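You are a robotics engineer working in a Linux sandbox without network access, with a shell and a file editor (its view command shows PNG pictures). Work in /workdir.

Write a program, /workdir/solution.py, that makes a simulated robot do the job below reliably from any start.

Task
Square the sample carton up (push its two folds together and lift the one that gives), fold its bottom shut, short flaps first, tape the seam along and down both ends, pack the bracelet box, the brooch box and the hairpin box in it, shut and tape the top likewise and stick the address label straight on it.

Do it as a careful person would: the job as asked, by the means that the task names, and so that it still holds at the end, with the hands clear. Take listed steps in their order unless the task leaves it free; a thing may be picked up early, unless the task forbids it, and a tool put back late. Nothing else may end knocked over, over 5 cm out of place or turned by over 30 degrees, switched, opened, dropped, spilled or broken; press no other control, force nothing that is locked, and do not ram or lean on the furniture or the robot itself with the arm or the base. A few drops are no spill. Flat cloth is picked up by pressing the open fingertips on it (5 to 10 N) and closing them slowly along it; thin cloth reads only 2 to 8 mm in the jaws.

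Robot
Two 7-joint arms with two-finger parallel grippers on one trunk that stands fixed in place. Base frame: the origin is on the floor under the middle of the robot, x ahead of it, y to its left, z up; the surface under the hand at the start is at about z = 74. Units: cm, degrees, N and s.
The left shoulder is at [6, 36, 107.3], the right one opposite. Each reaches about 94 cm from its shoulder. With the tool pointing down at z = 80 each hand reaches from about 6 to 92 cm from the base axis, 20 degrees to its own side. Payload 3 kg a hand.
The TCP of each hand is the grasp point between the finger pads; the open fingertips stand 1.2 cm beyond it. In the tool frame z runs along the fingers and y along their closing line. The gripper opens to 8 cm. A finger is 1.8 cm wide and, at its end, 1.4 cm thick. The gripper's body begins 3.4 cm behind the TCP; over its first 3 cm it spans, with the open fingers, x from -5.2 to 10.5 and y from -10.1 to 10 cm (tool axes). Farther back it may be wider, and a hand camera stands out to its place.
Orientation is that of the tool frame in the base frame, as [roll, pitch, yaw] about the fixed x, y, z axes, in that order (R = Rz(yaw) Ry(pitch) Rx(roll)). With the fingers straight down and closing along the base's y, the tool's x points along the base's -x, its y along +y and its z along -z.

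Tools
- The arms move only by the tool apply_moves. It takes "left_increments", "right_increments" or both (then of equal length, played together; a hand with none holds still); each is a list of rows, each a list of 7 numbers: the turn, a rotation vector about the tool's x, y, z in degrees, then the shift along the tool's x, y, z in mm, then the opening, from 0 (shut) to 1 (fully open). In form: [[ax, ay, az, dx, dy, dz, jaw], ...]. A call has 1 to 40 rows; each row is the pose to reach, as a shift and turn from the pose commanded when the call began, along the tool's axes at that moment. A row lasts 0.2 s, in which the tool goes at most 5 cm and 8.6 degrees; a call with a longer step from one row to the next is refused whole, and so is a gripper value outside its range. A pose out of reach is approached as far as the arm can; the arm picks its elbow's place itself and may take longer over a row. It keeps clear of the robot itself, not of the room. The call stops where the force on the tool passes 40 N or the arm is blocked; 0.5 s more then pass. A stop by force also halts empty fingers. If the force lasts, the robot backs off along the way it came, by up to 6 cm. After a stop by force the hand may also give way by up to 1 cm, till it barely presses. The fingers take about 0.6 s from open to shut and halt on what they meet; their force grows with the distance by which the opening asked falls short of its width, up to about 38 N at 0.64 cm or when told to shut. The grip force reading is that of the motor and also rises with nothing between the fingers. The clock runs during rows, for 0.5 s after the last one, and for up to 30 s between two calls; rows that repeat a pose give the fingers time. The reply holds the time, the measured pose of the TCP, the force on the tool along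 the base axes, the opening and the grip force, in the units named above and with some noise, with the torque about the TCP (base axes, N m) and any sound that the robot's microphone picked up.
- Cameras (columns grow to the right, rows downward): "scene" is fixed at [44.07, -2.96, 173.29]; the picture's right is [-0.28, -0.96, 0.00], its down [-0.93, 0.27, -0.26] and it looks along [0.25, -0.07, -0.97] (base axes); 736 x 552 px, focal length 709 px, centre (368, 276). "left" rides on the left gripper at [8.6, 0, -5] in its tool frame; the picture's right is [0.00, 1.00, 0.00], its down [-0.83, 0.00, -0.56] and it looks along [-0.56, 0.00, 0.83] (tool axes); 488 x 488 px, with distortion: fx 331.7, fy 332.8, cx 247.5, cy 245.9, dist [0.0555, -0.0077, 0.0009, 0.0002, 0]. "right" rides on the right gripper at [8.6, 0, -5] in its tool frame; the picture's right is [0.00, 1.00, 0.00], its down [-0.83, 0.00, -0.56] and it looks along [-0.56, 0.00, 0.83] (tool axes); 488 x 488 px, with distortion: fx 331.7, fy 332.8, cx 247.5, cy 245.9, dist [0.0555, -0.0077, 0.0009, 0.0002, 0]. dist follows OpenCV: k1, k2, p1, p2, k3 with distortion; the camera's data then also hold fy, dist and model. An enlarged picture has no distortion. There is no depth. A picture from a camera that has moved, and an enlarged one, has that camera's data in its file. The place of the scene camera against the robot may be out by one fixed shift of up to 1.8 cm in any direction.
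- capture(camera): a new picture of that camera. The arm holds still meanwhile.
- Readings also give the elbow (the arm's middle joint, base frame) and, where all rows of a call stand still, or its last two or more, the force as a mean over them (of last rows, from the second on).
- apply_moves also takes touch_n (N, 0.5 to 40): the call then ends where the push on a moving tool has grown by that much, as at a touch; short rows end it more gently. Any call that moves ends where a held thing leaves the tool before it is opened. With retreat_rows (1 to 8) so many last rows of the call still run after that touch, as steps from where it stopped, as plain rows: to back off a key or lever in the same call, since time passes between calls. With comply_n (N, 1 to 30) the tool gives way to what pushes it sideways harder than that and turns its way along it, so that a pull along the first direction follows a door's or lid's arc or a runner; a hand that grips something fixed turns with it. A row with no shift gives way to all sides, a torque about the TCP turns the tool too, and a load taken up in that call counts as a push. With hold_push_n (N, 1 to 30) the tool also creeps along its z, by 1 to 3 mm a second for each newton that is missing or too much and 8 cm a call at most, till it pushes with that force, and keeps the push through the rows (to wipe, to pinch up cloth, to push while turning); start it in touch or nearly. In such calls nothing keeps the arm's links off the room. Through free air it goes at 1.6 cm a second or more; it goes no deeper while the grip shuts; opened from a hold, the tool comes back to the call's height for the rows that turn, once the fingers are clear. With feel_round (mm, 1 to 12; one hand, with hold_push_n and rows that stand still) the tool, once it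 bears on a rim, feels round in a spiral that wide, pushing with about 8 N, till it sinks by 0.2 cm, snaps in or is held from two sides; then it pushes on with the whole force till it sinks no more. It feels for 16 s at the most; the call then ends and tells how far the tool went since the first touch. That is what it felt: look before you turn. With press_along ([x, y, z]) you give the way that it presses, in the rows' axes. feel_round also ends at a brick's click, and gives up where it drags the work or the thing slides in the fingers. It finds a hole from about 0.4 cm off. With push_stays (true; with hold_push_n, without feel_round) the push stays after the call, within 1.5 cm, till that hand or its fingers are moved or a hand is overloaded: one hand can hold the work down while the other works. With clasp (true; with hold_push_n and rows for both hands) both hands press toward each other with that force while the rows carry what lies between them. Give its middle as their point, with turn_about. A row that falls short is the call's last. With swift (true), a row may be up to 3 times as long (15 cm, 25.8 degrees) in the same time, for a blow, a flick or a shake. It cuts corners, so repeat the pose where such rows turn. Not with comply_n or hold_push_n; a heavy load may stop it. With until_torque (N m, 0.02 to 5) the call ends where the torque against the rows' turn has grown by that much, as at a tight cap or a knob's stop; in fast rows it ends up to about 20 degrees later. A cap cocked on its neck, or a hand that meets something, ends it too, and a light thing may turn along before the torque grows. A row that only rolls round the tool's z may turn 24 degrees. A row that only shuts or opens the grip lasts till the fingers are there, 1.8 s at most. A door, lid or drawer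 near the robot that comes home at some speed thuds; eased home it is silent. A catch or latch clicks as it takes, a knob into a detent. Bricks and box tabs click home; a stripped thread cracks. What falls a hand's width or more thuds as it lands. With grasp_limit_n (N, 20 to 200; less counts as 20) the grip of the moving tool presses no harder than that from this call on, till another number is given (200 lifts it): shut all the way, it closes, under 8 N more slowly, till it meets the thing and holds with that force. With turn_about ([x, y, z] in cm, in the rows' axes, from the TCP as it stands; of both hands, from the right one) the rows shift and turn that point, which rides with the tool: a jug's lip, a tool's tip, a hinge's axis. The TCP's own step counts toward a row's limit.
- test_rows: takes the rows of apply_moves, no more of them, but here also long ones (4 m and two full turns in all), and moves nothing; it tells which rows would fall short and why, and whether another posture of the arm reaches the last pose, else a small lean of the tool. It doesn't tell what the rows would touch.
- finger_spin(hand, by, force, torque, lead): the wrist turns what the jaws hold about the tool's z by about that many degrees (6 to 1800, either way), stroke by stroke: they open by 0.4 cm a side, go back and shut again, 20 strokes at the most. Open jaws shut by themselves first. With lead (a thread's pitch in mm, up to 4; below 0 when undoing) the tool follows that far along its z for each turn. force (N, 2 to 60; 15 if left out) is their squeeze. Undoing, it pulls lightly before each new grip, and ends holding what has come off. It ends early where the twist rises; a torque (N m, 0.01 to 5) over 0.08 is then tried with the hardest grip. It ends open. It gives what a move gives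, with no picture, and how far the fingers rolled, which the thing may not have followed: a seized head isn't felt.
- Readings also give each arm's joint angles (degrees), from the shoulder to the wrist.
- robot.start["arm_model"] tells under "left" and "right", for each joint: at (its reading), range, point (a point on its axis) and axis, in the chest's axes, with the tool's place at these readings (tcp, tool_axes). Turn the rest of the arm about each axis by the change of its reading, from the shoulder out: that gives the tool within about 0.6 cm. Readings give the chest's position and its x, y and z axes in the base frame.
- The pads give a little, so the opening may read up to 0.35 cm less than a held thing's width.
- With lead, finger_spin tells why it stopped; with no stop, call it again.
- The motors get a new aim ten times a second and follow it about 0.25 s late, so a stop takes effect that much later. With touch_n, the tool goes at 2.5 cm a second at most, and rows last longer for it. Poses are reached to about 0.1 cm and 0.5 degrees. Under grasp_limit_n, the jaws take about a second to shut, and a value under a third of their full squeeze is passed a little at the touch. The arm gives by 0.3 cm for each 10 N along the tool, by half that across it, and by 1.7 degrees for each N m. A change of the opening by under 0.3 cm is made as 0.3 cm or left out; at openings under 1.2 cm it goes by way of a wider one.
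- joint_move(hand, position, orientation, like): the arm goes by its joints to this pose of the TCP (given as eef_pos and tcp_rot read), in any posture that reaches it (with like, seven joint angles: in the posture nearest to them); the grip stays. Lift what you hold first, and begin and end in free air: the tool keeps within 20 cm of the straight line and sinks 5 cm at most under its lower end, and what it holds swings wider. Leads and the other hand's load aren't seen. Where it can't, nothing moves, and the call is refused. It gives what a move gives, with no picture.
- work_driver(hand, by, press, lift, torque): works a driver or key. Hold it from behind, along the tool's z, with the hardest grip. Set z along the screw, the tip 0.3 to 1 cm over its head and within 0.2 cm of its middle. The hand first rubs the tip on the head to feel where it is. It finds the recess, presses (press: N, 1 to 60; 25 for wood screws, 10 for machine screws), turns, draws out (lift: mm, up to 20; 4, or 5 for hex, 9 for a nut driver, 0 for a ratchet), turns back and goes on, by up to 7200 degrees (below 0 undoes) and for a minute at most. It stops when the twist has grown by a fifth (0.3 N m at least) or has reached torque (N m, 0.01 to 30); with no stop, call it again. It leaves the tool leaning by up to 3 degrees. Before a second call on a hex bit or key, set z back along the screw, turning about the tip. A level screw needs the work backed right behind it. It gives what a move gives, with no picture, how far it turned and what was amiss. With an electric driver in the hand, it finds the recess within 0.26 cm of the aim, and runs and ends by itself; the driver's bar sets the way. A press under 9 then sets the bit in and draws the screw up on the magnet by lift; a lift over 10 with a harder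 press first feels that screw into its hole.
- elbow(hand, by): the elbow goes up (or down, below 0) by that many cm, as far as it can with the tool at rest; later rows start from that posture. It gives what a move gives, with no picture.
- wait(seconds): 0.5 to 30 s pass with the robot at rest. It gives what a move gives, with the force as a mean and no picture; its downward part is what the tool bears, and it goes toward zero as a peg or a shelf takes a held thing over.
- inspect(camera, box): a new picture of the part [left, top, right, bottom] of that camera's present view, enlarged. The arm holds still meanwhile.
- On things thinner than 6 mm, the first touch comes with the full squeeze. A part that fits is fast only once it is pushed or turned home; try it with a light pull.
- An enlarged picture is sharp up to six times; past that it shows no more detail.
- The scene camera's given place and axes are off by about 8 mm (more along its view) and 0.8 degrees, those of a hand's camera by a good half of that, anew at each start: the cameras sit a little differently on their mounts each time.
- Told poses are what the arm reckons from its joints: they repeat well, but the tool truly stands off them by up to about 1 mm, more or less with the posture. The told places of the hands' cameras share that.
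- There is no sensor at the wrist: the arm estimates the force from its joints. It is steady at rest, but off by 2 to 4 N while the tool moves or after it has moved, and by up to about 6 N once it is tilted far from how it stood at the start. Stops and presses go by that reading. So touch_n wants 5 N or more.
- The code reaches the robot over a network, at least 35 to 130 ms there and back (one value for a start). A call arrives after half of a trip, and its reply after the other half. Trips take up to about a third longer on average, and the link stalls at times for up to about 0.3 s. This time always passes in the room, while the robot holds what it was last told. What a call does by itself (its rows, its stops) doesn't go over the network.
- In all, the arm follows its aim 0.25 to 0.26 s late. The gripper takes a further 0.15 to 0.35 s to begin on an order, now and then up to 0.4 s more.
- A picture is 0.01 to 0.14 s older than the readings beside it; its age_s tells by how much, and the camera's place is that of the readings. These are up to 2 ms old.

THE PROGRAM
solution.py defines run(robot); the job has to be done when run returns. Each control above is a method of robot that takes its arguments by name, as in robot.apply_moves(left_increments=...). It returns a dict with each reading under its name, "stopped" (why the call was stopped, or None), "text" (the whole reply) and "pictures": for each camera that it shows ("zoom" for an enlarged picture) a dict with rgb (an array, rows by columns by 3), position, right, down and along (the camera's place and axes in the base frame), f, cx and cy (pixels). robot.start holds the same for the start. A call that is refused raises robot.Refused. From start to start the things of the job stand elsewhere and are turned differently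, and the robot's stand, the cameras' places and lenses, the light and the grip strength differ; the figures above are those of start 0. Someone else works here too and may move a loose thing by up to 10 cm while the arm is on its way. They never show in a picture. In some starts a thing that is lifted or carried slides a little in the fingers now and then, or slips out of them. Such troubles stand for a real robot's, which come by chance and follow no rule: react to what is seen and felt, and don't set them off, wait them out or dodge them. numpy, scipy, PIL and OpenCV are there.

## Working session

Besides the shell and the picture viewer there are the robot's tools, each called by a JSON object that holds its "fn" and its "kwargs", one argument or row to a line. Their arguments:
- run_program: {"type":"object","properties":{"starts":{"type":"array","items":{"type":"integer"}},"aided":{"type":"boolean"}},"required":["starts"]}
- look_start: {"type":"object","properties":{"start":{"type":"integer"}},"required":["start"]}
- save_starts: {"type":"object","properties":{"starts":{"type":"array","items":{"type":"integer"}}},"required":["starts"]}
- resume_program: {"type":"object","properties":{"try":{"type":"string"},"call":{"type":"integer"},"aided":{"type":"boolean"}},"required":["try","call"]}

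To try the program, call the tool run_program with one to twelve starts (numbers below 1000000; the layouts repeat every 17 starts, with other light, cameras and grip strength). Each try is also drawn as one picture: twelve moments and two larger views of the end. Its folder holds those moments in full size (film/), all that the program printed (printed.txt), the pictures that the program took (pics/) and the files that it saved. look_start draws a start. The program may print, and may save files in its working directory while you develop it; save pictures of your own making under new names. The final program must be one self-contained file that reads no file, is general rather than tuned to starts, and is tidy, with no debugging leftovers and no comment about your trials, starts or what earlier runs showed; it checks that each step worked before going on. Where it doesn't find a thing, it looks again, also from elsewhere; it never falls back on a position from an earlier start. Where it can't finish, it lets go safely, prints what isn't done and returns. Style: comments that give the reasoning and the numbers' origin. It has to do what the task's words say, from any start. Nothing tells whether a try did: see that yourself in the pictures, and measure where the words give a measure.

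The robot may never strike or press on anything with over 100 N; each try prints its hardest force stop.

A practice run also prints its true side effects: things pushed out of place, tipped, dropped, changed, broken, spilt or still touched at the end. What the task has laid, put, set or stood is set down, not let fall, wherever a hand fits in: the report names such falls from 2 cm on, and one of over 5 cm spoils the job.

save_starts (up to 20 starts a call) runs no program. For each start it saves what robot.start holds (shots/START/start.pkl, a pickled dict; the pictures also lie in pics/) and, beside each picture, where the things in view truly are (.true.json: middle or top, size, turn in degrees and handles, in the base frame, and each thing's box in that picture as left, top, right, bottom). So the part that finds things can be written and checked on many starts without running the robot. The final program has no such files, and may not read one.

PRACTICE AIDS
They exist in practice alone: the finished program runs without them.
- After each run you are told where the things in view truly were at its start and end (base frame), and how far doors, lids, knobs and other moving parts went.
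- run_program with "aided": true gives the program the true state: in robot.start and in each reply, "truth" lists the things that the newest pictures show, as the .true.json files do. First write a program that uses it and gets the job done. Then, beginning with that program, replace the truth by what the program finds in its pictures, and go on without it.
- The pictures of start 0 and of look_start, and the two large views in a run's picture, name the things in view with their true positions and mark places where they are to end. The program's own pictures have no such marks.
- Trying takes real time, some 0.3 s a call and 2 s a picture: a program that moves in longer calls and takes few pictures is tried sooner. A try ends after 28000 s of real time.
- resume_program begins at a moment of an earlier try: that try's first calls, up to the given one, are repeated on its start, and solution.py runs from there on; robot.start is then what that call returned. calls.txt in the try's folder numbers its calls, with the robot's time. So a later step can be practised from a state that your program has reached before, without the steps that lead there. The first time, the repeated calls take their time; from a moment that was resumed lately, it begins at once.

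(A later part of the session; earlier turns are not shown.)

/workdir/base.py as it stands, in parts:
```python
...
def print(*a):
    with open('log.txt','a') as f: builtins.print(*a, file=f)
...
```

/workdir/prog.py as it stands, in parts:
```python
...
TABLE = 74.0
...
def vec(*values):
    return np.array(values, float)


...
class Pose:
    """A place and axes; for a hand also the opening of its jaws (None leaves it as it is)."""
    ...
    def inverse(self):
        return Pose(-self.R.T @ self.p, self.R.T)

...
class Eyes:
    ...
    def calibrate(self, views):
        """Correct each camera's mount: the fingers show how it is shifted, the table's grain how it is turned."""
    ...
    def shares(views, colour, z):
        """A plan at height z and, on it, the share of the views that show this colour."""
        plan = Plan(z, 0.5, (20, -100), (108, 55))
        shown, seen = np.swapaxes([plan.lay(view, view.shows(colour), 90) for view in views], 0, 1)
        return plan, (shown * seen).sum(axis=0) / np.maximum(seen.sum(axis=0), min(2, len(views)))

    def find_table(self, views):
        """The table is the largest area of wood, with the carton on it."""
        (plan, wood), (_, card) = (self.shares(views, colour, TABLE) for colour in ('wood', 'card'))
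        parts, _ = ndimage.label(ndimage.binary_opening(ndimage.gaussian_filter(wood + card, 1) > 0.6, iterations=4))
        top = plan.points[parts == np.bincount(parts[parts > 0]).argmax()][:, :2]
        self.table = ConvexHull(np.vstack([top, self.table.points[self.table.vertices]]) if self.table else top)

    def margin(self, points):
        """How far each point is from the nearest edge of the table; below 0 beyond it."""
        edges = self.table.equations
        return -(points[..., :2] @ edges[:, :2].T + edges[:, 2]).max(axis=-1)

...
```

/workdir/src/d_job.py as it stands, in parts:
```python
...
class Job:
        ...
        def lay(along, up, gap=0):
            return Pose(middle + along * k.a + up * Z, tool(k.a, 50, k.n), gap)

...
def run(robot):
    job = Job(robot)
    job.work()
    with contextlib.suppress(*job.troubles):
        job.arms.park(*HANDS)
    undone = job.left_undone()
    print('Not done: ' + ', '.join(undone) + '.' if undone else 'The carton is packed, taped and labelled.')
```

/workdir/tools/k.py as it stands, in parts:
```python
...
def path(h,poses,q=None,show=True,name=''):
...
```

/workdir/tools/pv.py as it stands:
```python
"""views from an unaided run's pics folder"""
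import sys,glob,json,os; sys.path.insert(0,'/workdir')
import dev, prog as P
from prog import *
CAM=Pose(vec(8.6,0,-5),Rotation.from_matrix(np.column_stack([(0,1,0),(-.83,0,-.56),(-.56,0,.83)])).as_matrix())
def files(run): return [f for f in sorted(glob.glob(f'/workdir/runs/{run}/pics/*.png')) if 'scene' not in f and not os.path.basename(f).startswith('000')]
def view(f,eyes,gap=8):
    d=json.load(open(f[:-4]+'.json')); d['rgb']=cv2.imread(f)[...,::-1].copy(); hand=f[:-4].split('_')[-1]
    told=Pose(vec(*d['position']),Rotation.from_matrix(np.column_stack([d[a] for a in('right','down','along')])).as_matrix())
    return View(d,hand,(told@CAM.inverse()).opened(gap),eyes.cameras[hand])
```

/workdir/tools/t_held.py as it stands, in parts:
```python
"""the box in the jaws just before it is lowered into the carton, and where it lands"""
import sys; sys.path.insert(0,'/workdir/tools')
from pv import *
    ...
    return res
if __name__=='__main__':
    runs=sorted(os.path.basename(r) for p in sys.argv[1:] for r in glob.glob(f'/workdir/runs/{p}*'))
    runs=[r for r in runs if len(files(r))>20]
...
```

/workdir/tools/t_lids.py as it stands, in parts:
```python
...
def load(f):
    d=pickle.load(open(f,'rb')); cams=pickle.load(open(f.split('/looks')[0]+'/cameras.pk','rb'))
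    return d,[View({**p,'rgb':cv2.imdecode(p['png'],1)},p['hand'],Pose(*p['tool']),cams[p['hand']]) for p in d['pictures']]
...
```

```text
truly, at the start (base frame, cm): bracelet box middle [59.8, -7.0, 75.6], turned -177.0 degrees; sample carton inside top [75.7, -24.3, 81.8], turned -157.0 degrees; brooch box middle [45.8, 0.4, 75.8], turned -57.0 degrees; hairpin box middle [83.0, 20.6, 75.5], turned 166.0 degrees; address label middle [78.4, 3.5, 81.5], turned -96.0 degrees; label feeder middle [81.0, 3.2, 77.7], turned -96.0 degrees; sample carton right wall middle [60.3, -35.4, 74.4], turned to 2.0 degrees (shut 90.0, open 0.0); sample carton right bottom flap middle [57.1, -27.8, 74.4], turned to -0.0 degrees (shut 90.0, open 0.0); sample carton back wall middle [63.5, -34.0, 75.1], turned to 178.0 degrees (shut 90.0, open 0.0); sample carton back bottom flap middle [60.2, -26.1, 75.1], turned to 0.0 degrees (shut 90.0, open 0.0); sample carton right top flap middle [63.6, -43.0, 74.4], turned to -0.0 degrees (shut 90.0, open 0.0); sample carton back top flap middle [66.9, -42.0, 75.1], turned to 0.0 degrees (shut 90.0, open 0.0); sample carton left bottom flap middle [77.3, -19.2, 74.8], turned to 0.0 degrees (shut 90.0, open 0.0); sample carton front bottom flap middle [73.9, -20.2, 74.2], turned to 0.0 degrees (shut 90.0, open 0.0)
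truly, at the end (base frame, cm): bracelet box middle [59.8, -7.0, 75.6], turned -177.0 degrees; sample carton inside top [75.7, -24.3, 81.8], turned -157.0 degrees; brooch box middle [45.8, 0.4, 75.8], turned -57.0 degrees; address label middle [78.4, 3.5, 81.5], turned -96.0 degrees; sample carton right wall middle [60.3, -35.4, 74.4], turned to 2.0 degrees (shut 90.0, open 0.0); sample carton right top flap middle [63.6, -43.0, 74.4], turned to -0.0 degrees (shut 90.0, open 0.0); sample carton back wall middle [63.5, -34.0, 75.1], turned to 178.0 degrees (shut 90.0, open 0.0); sample carton right bottom flap middle [57.1, -27.8, 74.4], turned to -0.0 degrees (shut 90.0, open 0.0); sample carton back top flap middle [66.9, -42.0, 75.1], turned to 0.0 degrees (shut 90.0, open 0.0); sample carton back bottom flap middle [60.2, -26.1, 75.1], turned to 0.0 degrees (shut 90.0, open 0.0)
truly, parts that move: sample carton right wall turns from 90 (shut) to 0 (open) degrees: 2 at the start, 2 to 2 on the way, 2 at the end; sample carton right bottom flap turns from 90 (shut) to 0 (open) degrees: -0 at the start, -0 to -0 on the way, -0 at the end; sample carton back wall turns from 90 (shut) to 0 (open) degrees: 178 at the start, 178 to 178 on the way, 178 at the end; sample carton back bottom flap turns from 90 (shut) to 0 (open) degrees: 0 at the start, 0 to 0 on the way, 0 at the end; sample carton right top flap turns from 90 (shut) to 0 (open) degrees: -0 at the start, -0 to -0 on the way, -0 at the end; sample carton back top flap turns from 90 (shut) to 0 (open) degrees: 0 at the start, 0 to 0 on the way, 0 at the end; sample carton left bottom flap turns from 90 (shut) to 0 (open) degrees: 0 at the start, 0 to 0 on the way, 0 at the end; sample carton front bottom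 flap turns from 90 (shut) to 0 (open) degrees: 0 at the start, 0 to 0 on the way, 0 at the end
Setback: the hairpin box is not to be seen
Setback: the hairpin box is not to be seen
Setback: the hairpin box is not to be seen
Setback: the hairpin box is not to be seen
Setback: the hairpin box is not to be seen
Setback: the hairpin box is not to be seen
Setback: the hairpin box is not to be seen
Setback: the hairpin box is not to be seen
Setback: the hairpin box is not to be seen
Setback: the hairpin box is not to be seen
Setback: the hairpin box is not to be seen
Setback: the hairpin box is not to be seen
Setback: the hairpin box is not to be seen
Setback: the hairpin box is not to be seen
Setback: the hairpin box is not to be seen
Setback: the hairpin box is not to be seen
Not done: shutting and taping the bottom, packing the bracelet box, packing the brooch box, packing the hairpin box, shutting and taping the top, sticking the label on.

start 201: the program ran to its end; ended at 944 s after 401 calls; force stops 0; side effects: none; picture: runs/128_start201/film.png
truly, at the start (base frame, cm): sample carton middle [60.2, -18.6, 74.2], turned -101.0 degrees; bracelet box middle [52.6, 10.9, 75.6], turned -41.0 degrees; sample carton inside top [56.1, -17.8, 81.8], turned -101.0 degrees; brooch box middle [64.7, -0.6, 75.8], turned 37.0 degrees; hairpin box middle [59.0, 26.7, 75.5], turned 178.0 degrees; address label middle [80.5, 9.8, 81.5], turned -108.0 degrees; sample carton back wall middle [57.5, -33.4, 75.1], turned to 178.0 degrees (shut 90.0, open 0.0); sample carton back bottom flap middle [49.0, -31.8, 75.1], turned to 0.0 degrees (shut 90.0, open 0.0); sample carton right bottom flap middle [48.7, -35.3, 74.4], turned to -0.0 degrees (shut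 90.0, open 0.0); sample carton right wall middle [56.8, -36.8, 74.4], turned to 2.0 degrees (shut 90.0, open 0.0); sample carton back top flap middle [65.9, -35.0, 75.1], turned to 0.0 degrees (shut 90.0, open 0.0); sample carton front bottom flap middle [51.8, -17.0, 74.2], turned to 0.0 degrees (shut 90.0, open 0.0); sample carton right top flap middle [64.9, -38.3, 74.4], turned to -0.0 degrees (shut 90.0, open 0.0); sample carton left bottom flap middle [52.8, -13.6, 74.8], turned to 0.0 degrees (shut 90.0, open 0.0); sample carton left wall middle [60.9, -15.2, 74.8], turned to 2.0 degrees (shut 90.0, open 0.0); sample carton front top flap middle [68.7, -20.2, 74.2], turned to 0.0 degrees (shut 90.0, open 0.0)
truly, at the end (base frame, cm): sample carton middle [60.9, -11.0, 79.0], turned -59.0 degrees; address label middle [58.0, -13.7, 84.0], turned -149.0 degrees; sample carton right top flap middle [58.1, -21.7, 83.0], turned to 96.4 degrees (shut 90.0, open 0.0); sample carton back top flap middle [51.3, -17.5, 83.8], turned to 90.4 degrees (shut 90.0, open 0.0); sample carton right wall middle [60.2, -24.8, 79.0], turned to 87.4 degrees (shut 90.0, open 0.0); blue tape gun middle [63.1, -55.5, 76.9], turned 8.0 degrees; sample carton back wall middle [48.0, -19.4, 79.0], turned to 92.6 degrees (shut 90.0, open 0.0); sample carton front top flap middle [57.6, -13.0, 83.8], turned to 90.4 degrees (shut 90.0, open 0.0); sample carton left top flap middle [50.8, -8.8, 83.1], turned to 94.7 degrees (shut 90.0, open 0.0)
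truly, parts that move: sample carton back wall turns from 90 (shut) to 0 (open) degrees: 178 at the start, 72.7 to 178 on the way, 92.6 at the end; sample carton back bottom flap turns from 90 (shut) to 0 (open) degrees: 0 at the start, -6.8 to 90.6 on the way, 90 at the end; sample carton right bottom flap turns from 90 (shut) to 0 (open) degrees: -0 at the start, -0.1 to 162.2 on the way, 89.7 at the end; sample carton right wall turns from 90 (shut) to 0 (open) degrees: 2 at the start, 2 to 107.3 on the way, 87.4 at the end; sample carton back top flap turns from 90 (shut) to 0 (open) degrees: 0 at the start, -149.7 to 90.6 on the way, 90.4 at the end; sample carton front bottom flap turns from 90 (shut) to 0 (open) degrees: 0 at the start, -0.3 to 90.5 on the way, 90 at the end; sample carton right top flap turns from 90 (shut) to 0 (open) degrees: -0 at the start, -0 to 158.4 on the way, 96.4 at the end; sample carton left bottom flap turns from 90 (shut) to 0 (open) degrees: 0 at the start, 0 to 146.2 on the way, 89.7 at the end
The carton is packed, taped and labelled.

start 202: the program ran to its end; ended at 1060 s after 482 calls; force stops 0; side effects: none; picture: runs/128_start202/film.png
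truly, at the start (base frame, cm): sample carton middle [68.3, -8.3, 74.2], turned -91.0 degrees; bracelet box middle [71.2, 10.9, 75.6], turned -99.0 degrees; sample carton inside top [64.1, -8.2, 81.8], turned -91.0 degrees; brooch box middle [53.4, 9.0, 75.8], turned -12.0 degrees; hairpin box middle [68.7, 27.9, 75.5], turned 110.0 degrees; address label middle [86.0, 8.8, 81.5], turned -74.0 degrees; sample carton back bottom flap middle [59.4, -23.1, 75.1], turned to 0.0 degrees (shut 90.0, open 0.0); sample carton back wall middle [68.0, -23.3, 75.1], turned to 178.0 degrees (shut 90.0, open 0.0); sample carton back top flap middle [76.7, -23.4, 75.1], turned to 0.0 degrees (shut 90.0, open 0.0); sample carton front bottom flap middle [59.7, -8.1, 74.2], turned to 0.0 degrees (shut 90.0, open 0.0); blue tape gun middle [70.3, -54.0, 76.9], turned 24.0 degrees; sample carton left bottom flap middle [60.1, -4.6, 74.8], turned to 0.0 degrees (shut 90.0, open 0.0); sample carton left wall middle [68.3, -4.8, 74.8], turned to 2.0 degrees (shut 90.0, open 0.0); sample carton front top flap middle [76.9, -8.4, 74.2], turned to 0.0 degrees (shut 90.0, open 0.0); sample carton left top flap middle [76.6, -4.9, 74.8], turned to 0.0 degrees (shut 90.0, open 0.0); leaflet middle [98.6, -26.2, 87.3], turned -89.0 degrees
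truly, at the end (base frame, cm): sample carton middle [58.1, -9.3, 79.0], turned -59.0 degrees; address label middle [54.8, -11.5, 84.0], turned -149.0 degrees; sample carton right top flap middle [55.4, -20.0, 83.1], turned to 95.1 degrees (shut 90.0, open 0.0); sample carton back top flap middle [48.6, -15.8, 83.8], turned to 90.4 degrees (shut 90.0, open 0.0); sample carton right wall middle [57.5, -23.1, 79.0], turned to 87.4 degrees (shut 90.0, open 0.0); sample carton back wall middle [45.3, -17.8, 79.0], turned to 92.6 degrees (shut 90.0, open 0.0); blue tape gun middle [70.3, -53.9, 76.9], turned 24.0 degrees; sample carton front top flap middle [54.9, -11.3, 83.8], turned to 90.5 degrees (shut 90.0, open 0.0)
truly, parts that move: sample carton back bottom flap turns from 90 (shut) to 0 (open) degrees: 0 at the start, -6.6 to 90.5 on the way, 90 at the end; sample carton back wall turns from 90 (shut) to 0 (open) degrees: 178 at the start, 74.3 to 178 on the way, 92.6 at the end; sample carton back top flap turns from 90 (shut) to 0 (open) degrees: 0 at the start, -149.3 to 90.5 on the way, 90.4 at the end; sample carton front bottom flap turns from 90 (shut) to 0 (open) degrees: 0 at the start, -0.3 to 90.3 on the way, 90 at the end; sample carton left bottom flap turns from 90 (shut) to 0 (open) degrees: 0 at the start, 0 to 146.4 on the way, 89.7 at the end; sample carton left wall turns from 90 (shut) to 0 (open) degrees: 2 at the start, 2 to 105.7 on the way, 87.4 at the end; sample carton front top flap turns from 90 (shut) to 0 (open) degrees: 0 at the start, -138.7 to 90.5 on the way, 90.5 at the end; sample carton left top flap turns from 90 (shut) to 0 (open) degrees: 0 at the start, -1.2 to 158.2 on the way, 96.4 at the end
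Setback: the left camera could not be calibrated on the table
Setback: the left camera could not be calibrated on the table
The carton is packed, taped and labelled.

start 203: the program ran to its end; ended at 1235 s after 545 calls; force stops 0; side effects: none; picture: runs/128_start203/film.png
truly, at the start (base frame, cm): bracelet box middle [57.3, -14.4, 75.6], turned 70.0 degrees; sample carton inside top [65.8, -31.3, 81.8], turned -108.0 degrees; brooch box middle [69.8, -8.7, 75.8], turned -6.0 degrees; hairpin box middle [68.8, 7.2, 75.5], turned 11.0 degrees; address label middle [81.8, -0.3, 81.5], turned -86.0 degrees; label feeder middle [84.4, -0.2, 77.7], turned -86.0 degrees; sample carton back bottom flap middle [57.0, -44.3, 75.1], turned to 0.0 degrees (shut 90.0, open 0.0); sample carton right bottom flap middle [56.3, -47.7, 74.4], turned to -0.0 degrees (shut 90.0, open 0.0); sample carton front bottom flap middle [61.6, -30.0, 74.2], turned to 0.0 degrees (shut 90.0, open 0.0); sample carton left bottom flap middle [63.0, -26.8, 74.8], turned to 0.0 degrees (shut 90.0, open 0.0); sample carton back wall middle [65.2, -46.9, 75.1], turned to 178.0 degrees (shut 90.0, open 0.0); sample carton left wall middle [70.8, -29.3, 74.8], turned to 2.0 degrees (shut 90.0, open 0.0); sample carton back top flap middle [73.5, -49.5, 75.1], turned to 0.0 degrees (shut 90.0, open 0.0)
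truly, at the end (base frame, cm): sample carton middle [59.0, -17.6, 79.0], turned -58.0 degrees; address label middle [55.9, -20.1, 84.0], turned -148.0 degrees; sample carton right top flap middle [56.5, -28.4, 83.1], turned to 95.5 degrees (shut 90.0, open 0.0); sample carton back top flap middle [49.6, -24.4, 83.8], turned to 90.4 degrees (shut 90.0, open 0.0); sample carton back wall middle [46.3, -26.4, 79.0], turned to 92.6 degrees (shut 90.0, open 0.0); sample carton right wall middle [58.6, -31.5, 79.0], turned to 87.4 degrees (shut 90.0, open 0.0); sample carton front top flap middle [55.7, -19.7, 83.8], turned to 90.5 degrees (shut 90.0, open 0.0); sample carton left top flap middle [48.8, -15.7, 83.0], turned to 96.1 degrees (shut 90.0, open 0.0); sample carton left wall middle [46.7, -12.6, 79.0], turned to 87.4 degrees (shut 90.0, open 0.0); blue tape gun middle [65.5, -65.6, 76.9], turned -21.0 degrees
truly, parts that move: sample carton back bottom flap turns from 90 (shut) to 0 (open) degrees: 0 at the start, -7.3 to 90.6 on the way, 90 at the end; sample carton right bottom flap turns from 90 (shut) to 0 (open) degrees: -0 at the start, -0.1 to 163 on the way, 89.7 at the end; sample carton front bottom flap turns from 90 (shut) to 0 (open) degrees: 0 at the start, -0.3 to 90.4 on the way, 90 at the end; sample carton left bottom flap turns from 90 (shut) to 0 (open) degrees: 0 at the start, 0 to 145.3 on the way, 89.7 at the end; sample carton back wall turns from 90 (shut) to 0 (open) degrees: 178 at the start, 72.1 to 178 on the way, 92.6 at the end; sample carton left wall turns from 90 (shut) to 0 (open) degrees: 2 at the start, 2 to 107.9 on the way, 87.4 at the end; sample carton back top flap turns from 90 (shut) to 0 (open) degrees: 0 at the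 start, -147.3 to 90.5 on the way, 90.4 at the end; sample carton right wall turns from 90 (shut) to 0 (open) degrees: 2 at the start, 2 to 107.9 on the way, 87.4 at the end
Setback: stopped in row 22 (right hand): the held thing left the tool; the commanded pose is now the measured one
Setback: stopped in row 11 (right hand): the held thing left the tool; the commanded pose is now the measured one
The carton is packed, taped and labelled.

start 204: the program ran to its end; ended at 937 s after 413 calls; force stops 0; side effects: none; picture: runs/128_start204/film.png
truly, at the start (base frame, cm): sample carton middle [64.8, -18.4, 74.2], turned -82.0 degrees; bracelet box middle [69.3, 1.3, 75.6], turned -71.0 degrees; sample carton inside top [60.6, -19.0, 81.8], turned -82.0 degrees; brooch box middle [57.4, 5.7, 75.8], turned -169.0 degrees; hairpin box middle [51.8, 20.1, 75.5], turned 26.0 degrees; address label middle [73.2, 19.3, 81.5], turned -100.0 degrees; sample carton front bottom flap middle [56.2, -19.6, 74.2], turned to 0.0 degrees (shut 90.0, open 0.0); sample carton left bottom flap middle [56.1, -16.1, 74.8], turned to 0.0 degrees (shut 90.0, open 0.0); sample carton back bottom flap middle [58.3, -34.5, 75.1], turned to 0.0 degrees (shut 90.0, open 0.0); sample carton left wall middle [64.3, -14.9, 74.8], turned to 2.0 degrees (shut 90.0, open 0.0); sample carton back wall middle [66.8, -33.3, 75.1], turned to 178.0 degrees (shut 90.0, open 0.0); label feeder middle [75.7, 18.8, 77.7], turned -100.0 degrees; sample carton left top flap middle [72.4, -13.8, 74.8], turned to 0.0 degrees (shut 90.0, open 0.0); sample carton front top flap middle [73.3, -17.2, 74.2], turned to 0.0 degrees (shut 90.0, open 0.0); sample carton back top flap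 middle [75.4, -32.1, 75.1], turned to 0.0 degrees (shut 90.0, open 0.0); blue tape gun middle [66.7, -51.7, 76.9], turned -23.0 degrees
truly, at the end (base frame, cm): sample carton middle [61.2, -8.3, 79.0], turned -58.0 degrees; address label middle [58.5, -10.7, 84.0], turned -148.0 degrees; sample carton right top flap middle [58.6, -19.0, 83.1], turned to 95.4 degrees (shut 90.0, open 0.0); sample carton back top flap middle [51.7, -14.9, 83.8], turned to 90.4 degrees (shut 90.0, open 0.0); blue tape gun middle [66.8, -51.8, 76.9], turned -24.0 degrees; sample carton right wall middle [60.7, -22.1, 79.0], turned to 87.4 degrees (shut 90.0, open 0.0); sample carton back wall middle [48.5, -16.9, 79.0], turned to 92.6 degrees (shut 90.0, open 0.0); sample carton front top flap middle [57.9, -10.3, 83.8], turned to 90.4 degrees (shut 90.0, open 0.0)
truly, parts that move: sample carton front bottom flap turns from 90 (shut) to 0 (open) degrees: 0 at the start, -0.5 to 90.3 on the way, 90 at the end; sample carton left bottom flap turns from 90 (shut) to 0 (open) degrees: 0 at the start, 0 to 143.2 on the way, 89.7 at the end; sample carton back bottom flap turns from 90 (shut) to 0 (open) degrees: 0 at the start, -6.4 to 90.5 on the way, 90 at the end; sample carton left wall turns from 90 (shut) to 0 (open) degrees: 2 at the start, 2 to 107.7 on the way, 87.4 at the end; sample carton back wall turns from 90 (shut) to 0 (open) degrees: 178 at the start, 72.3 to 178 on the way, 92.6 at the end; sample carton left top flap turns from 90 (shut) to 0 (open) degrees: 0 at the start, -0.9 to 154.9 on the way, 94.4 at the end; sample carton front top flap turns from 90 (shut) to 0 (open) degrees: 0 at the start, -139.2 to 90.4 on the way, 90.4 at the end; sample carton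 back top flap turns from 90 (shut) to 0 (open) degrees: 0 at the start, -147.1 to 90.5 on the way, 90.4 at the end
The carton is packed, taped and labelled.
```

```bash
cd /workdir && for s in 200 194 195 202; do tar czf keep/128_$s.tgz runs/128_start$s; done; head -50 runs/128_start200/calls.txt | tr '\n' ';'; python3 - <<'E'
import sys; sys.path.insert(0,'/workdir/tools')
from pv import *
fs=files('128_start200')[:16]
ims=[]
for f in ['/workdir/runs/128_start200/pics/000_scene.png']+fs[:15]:
    d=json.load(open(f[:-4]+'.json')); p=(Pose(vec(*d['position']),Rotation.from_matrix(np.column_stack([d[a] for a in('right','down','along')])).as_matrix())@CAM.inverse()).p
    im=cv2.resize(cv2.imread(f),(400,400)); cv2.putText(im,os.path.basename(f)[:5]+str(p.round(1)),(5,20),0,.6,(0,0,255),2); ims.append(im)
cv2.imwrite('view/a200.jpg',np.vstack([np.hstack(ims[i:i+4]) for i in range(0,len(ims),4)]))
E
```

```text
1 1.2 s apply_moves;2 3.4 s joint_move;3 5.2 s joint_move;4 5.3 s capture;5 5.5 s capture;6 8.4 s joint_move;7 11.9 s joint_move;8 12.0 s capture;9 12.1 s capture;10 14.2 s joint_move;11 16.2 s joint_move;12 16.3 s capture;13 16.4 s capture;14 33.2 s joint_move;15 35.9 s joint_move;16 38.2 s apply_moves;17 39.4 s apply_moves;18 41.4 s apply_moves;19 43.7 s apply_moves;20 44.5 s apply_moves;21 46.5 s apply_moves;22 47.6 s apply_moves;23 49.2 s apply_moves;24 50.9 s joint_move;25 52.5 s apply_moves;26 54.5 s apply_moves;27 54.6 s capture;28 56.4 s apply_moves;29 56.5 s capture;30 61.1 s apply_moves;31 63.9 s apply_moves;32 72.5 s apply_moves;33 73.3 s apply_moves;34 76.0 s apply_moves;35 78.2 s apply_moves;36 80.0 s apply_moves;37 80.2 s capture;38 82.6 s apply_moves;39 84.0 s apply_moves;40 85.8 s apply_moves;41 87.6 s apply_moves;42 88.4 s apply_moves;43 91.7 s joint_move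;44 94.7 s joint_move;45 94.8 s capture;46 94.9 s capture;47 100.2 s joint_move;48 105.6 s joint_move;49 105.7 s capture;50 105.8 s capture;
```

View /workdir/view/a200.jpg

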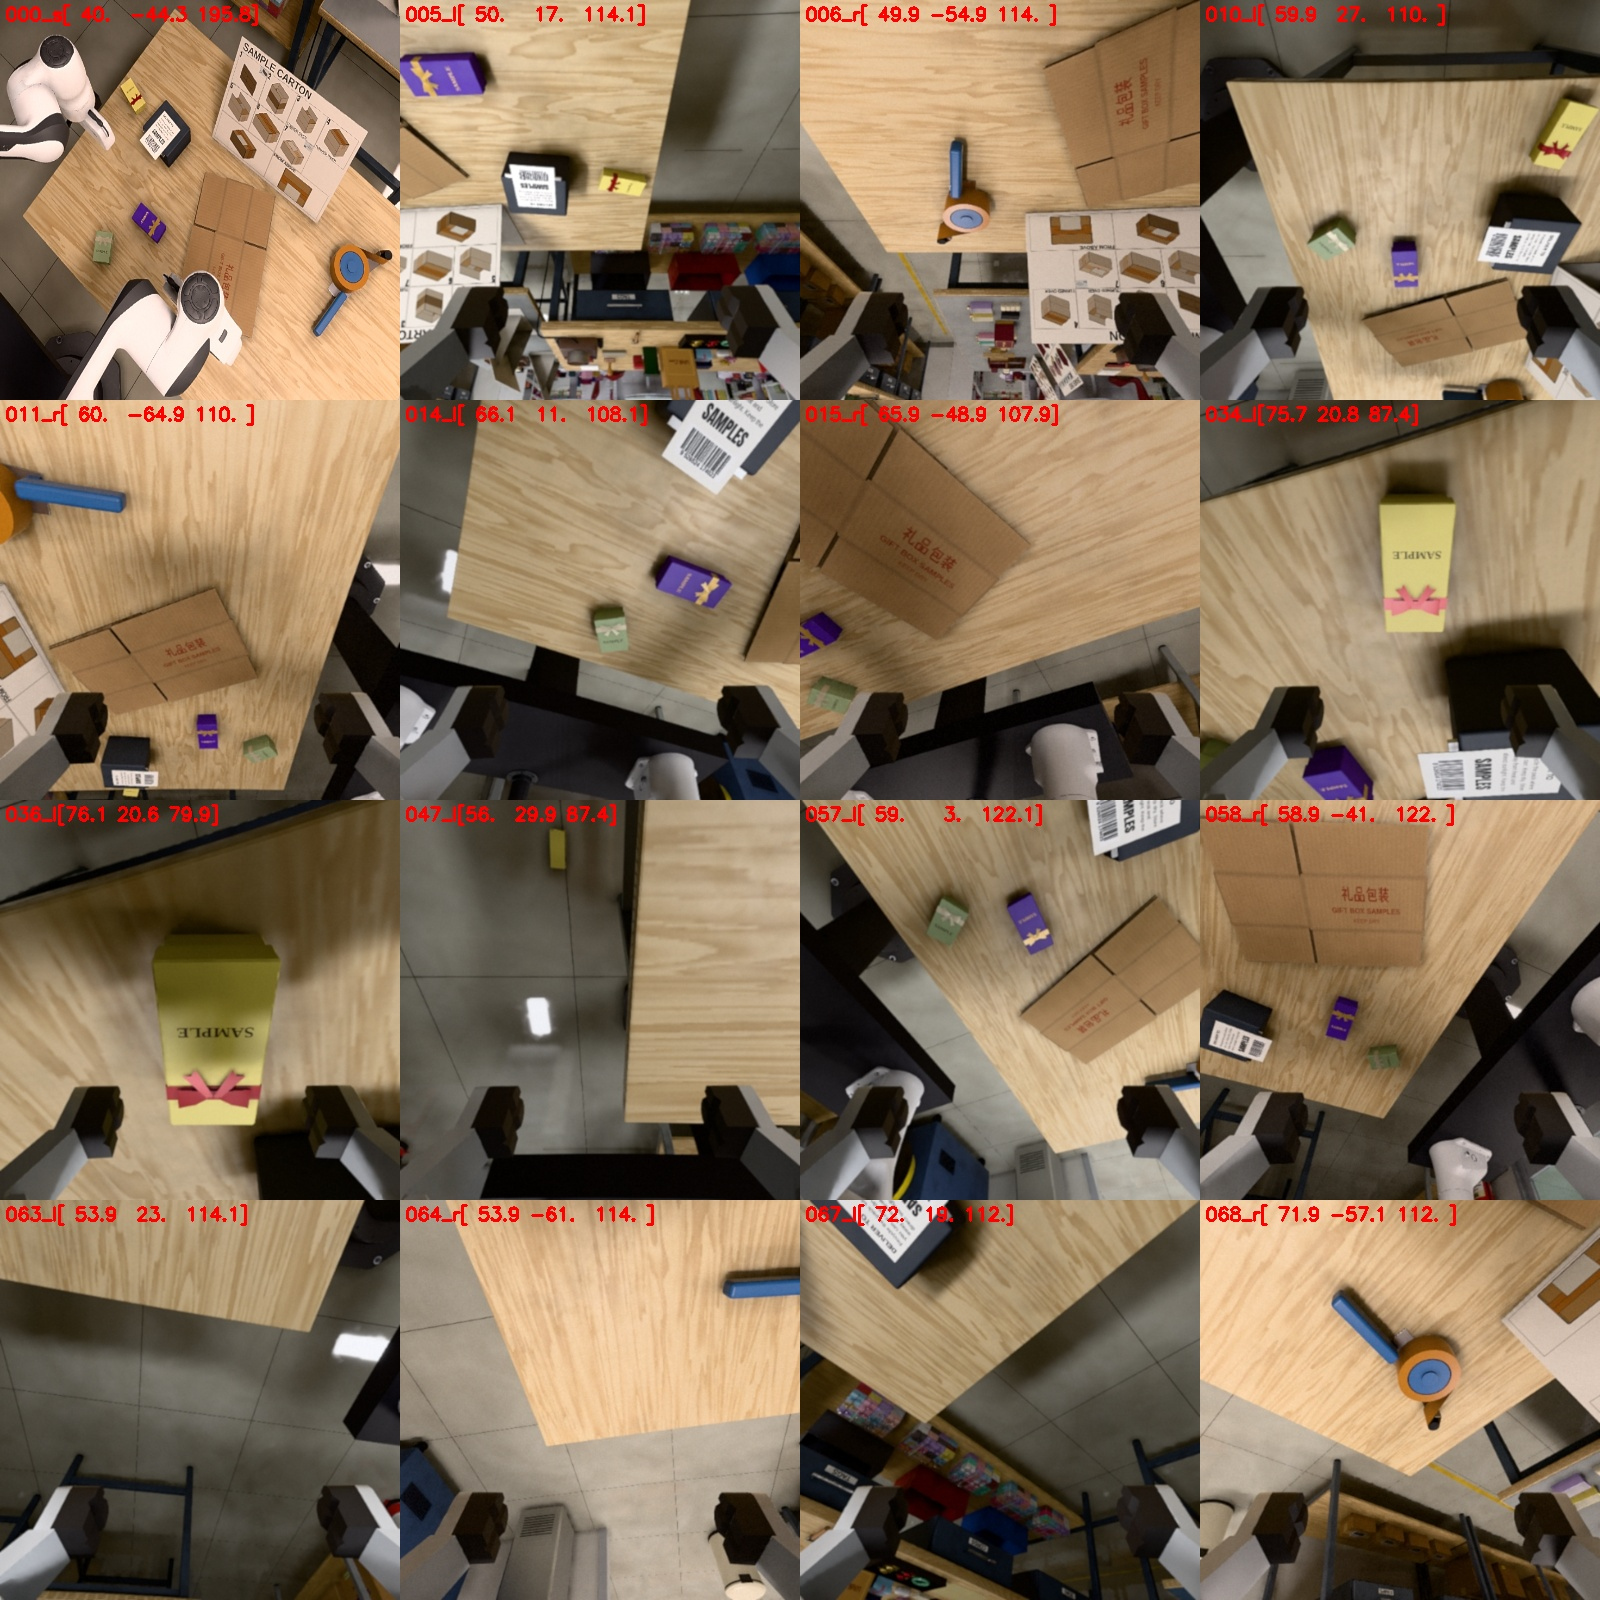

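```bash
cd /workdir && cat > tools/t_table.py <<'E'
import sys; sys.path.insert(0,'/workdir/tools')
from pv import *
from multiprocessing import Pool
def one(run):
    fs=files(run); e=Eyes(None); V=[view(f,e) for f in fs[:6]]
    try: e.calibrate(V)
    except Snag as s: print(run,s)
    for v in V: v.__dict__.pop('colours',None)
    e.find_table(V)
    (plan, wood), (_, card) = (e.shares(V, colour, TABLE) for colour in ('wood', 'card'))
    laid=[plan.lay(v,v.shades,90) for v in V]
    sh=sum(s*ok[...,None] for s,ok in laid)/np.maximum(sum(ok for _,ok in laid),1)[...,None]
    g=sh[...,0]-(sh[...,1]+sh[...,2])/3; rgb=np.exp(np.dstack([g+sh[...,2],g,g+sh[...,1]]))-8
    a=np.uint8(np.clip(rgb,0,255)); b=np.uint8(np.dstack([wood+card]*3)*255)
    ims=[]
    for im in (a,b):
        im=cv2.resize(im,None,fx=1.5,fy=1.5); pts=((e.table.points[e.table.vertices]-(20,-100))*3)[:,::-1]
        cv2.polylines(im,[np.int32(pts)],True,(0,0,255),1); im=im[::-1,::-1].copy(); cv2.putText(im,run[-3:],(5,20),0,.6,(0,0,255),2); ims.append(im)
    ys=[max([y for y in np.arange(0,60,.5) if e.margin(vec(x,y,0))>0] or [0]) for x in (45,55,65,75)]
    return np.hstack(ims),run,ys,{h:c.wood.round(2) for h,c in e.cameras.items()}
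if __name__=='__main__':
    runs=sorted(os.path.basename(r) for p in sys.argv[1:] for r in glob.glob(f'/workdir/runs/{p}*'))
    R=Pool(2).map(one,[r for r in runs if len(files(r))>20])
    for r in R: print(int(r[1][-3:])%17,*r[1:])
    ims=[r[0] for r in R][:12]
    if len(ims)%2: ims.append(ims[0]*0)
    cv2.imwrite('/workdir/view/tab.jpg',np.vstack([np.hstack(ims[i:i+2]) for i in range(0,len(ims),2)]))
E
python3 tools/t_table.py 128
```

```text
128_start202 the left camera could not be calibrated on the table
128_start195 the right camera could not be calibrated on the table
6 128_start193 [np.float64(23.0), np.float64(23.0), np.float64(23.0), np.float64(23.0)] {'left': array([ 0.09, -0.2 ], dtype=float32), 'right': array([ 0.13, -0.24], dtype=float32)}
7 128_start194 [np.float64(28.0), np.float64(28.0), np.float64(28.0), np.float64(28.0)] {'left': array([ 0.15, -0.27], dtype=float32), 'right': array([ 0.17, -0.27], dtype=float32)}
8 128_start195 [np.float64(23.5), np.float64(24.0), np.float64(24.5), np.float64(24.5)] {'left': array([ 0.2 , -0.32], dtype=float32), 'right': array([ 0.17, -0.3 ], dtype=float32)}
9 128_start196 [np.float64(36.0), np.float64(36.5), np.float64(36.5), np.float64(36.5)] {'left': array([ 0.09, -0.2 ], dtype=float32), 'right': array([ 0.17, -0.28], dtype=float32)}
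10 128_start197 [np.float64(32.5), np.float64(32.5), np.float64(32.5), np.float64(32.5)] {'left': array([ 0.15, -0.25], dtype=float32), 'right': array([ 0.15, -0.26], dtype=float32)}
11 128_start198 [np.float64(28.0), np.float64(28.0), np.float64(28.0), np.float64(28.0)] {'left': array([ 0.18, -0.27], dtype=float32), 'right': array([ 0.08, -0.23], dtype=float32)}
12 128_start199 [np.float64(32.5), np.float64(32.5), np.float64(32.5), np.float64(32.5)] {'left': array([ 0.15, -0.26], dtype=float32), 'right': array([ 0.16, -0.26], dtype=float32)}
13 128_start200 [np.float64(33.0), np.float64(36.5), np.float64(36.5), np.float64(36.5)] {'left': array([ 0.13, -0.23], dtype=float32), 'right': array([ 0.19, -0.28], dtype=float32)}
14 128_start201 [np.float64(35.0), np.float64(35.5), np.float64(35.5), np.float64(35.5)] {'left': array([ 0.17, -0.22], dtype=float32), 'right': array([ 0.16, -0.21], dtype=float32)}
15 128_start202 [np.float64(34.5), np.float64(36.0), np.float64(36.0), np.float64(36.0)] {'left': array([ 0.18, -0.3 ], dtype=float32), 'right': array([ 0.31, -0.39], dtype=float32)}
16 128_start203 [np.float64(23.0), np.float64(23.0), np.float64(23.0), np.float64(23.0)] {'left': array([ 0.12, -0.25], dtype=float32), 'right': array([ 0.1 , -0.24], dtype=float32)}
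0 128_start204 [np.float64(35.5), np.float64(36.5), np.float64(36.5), np.float64(36.5)] {'left': array([ 0.21, -0.3 ], dtype=float32), 'right': array([ 0.16, -0.3 ], dtype=float32)}
```

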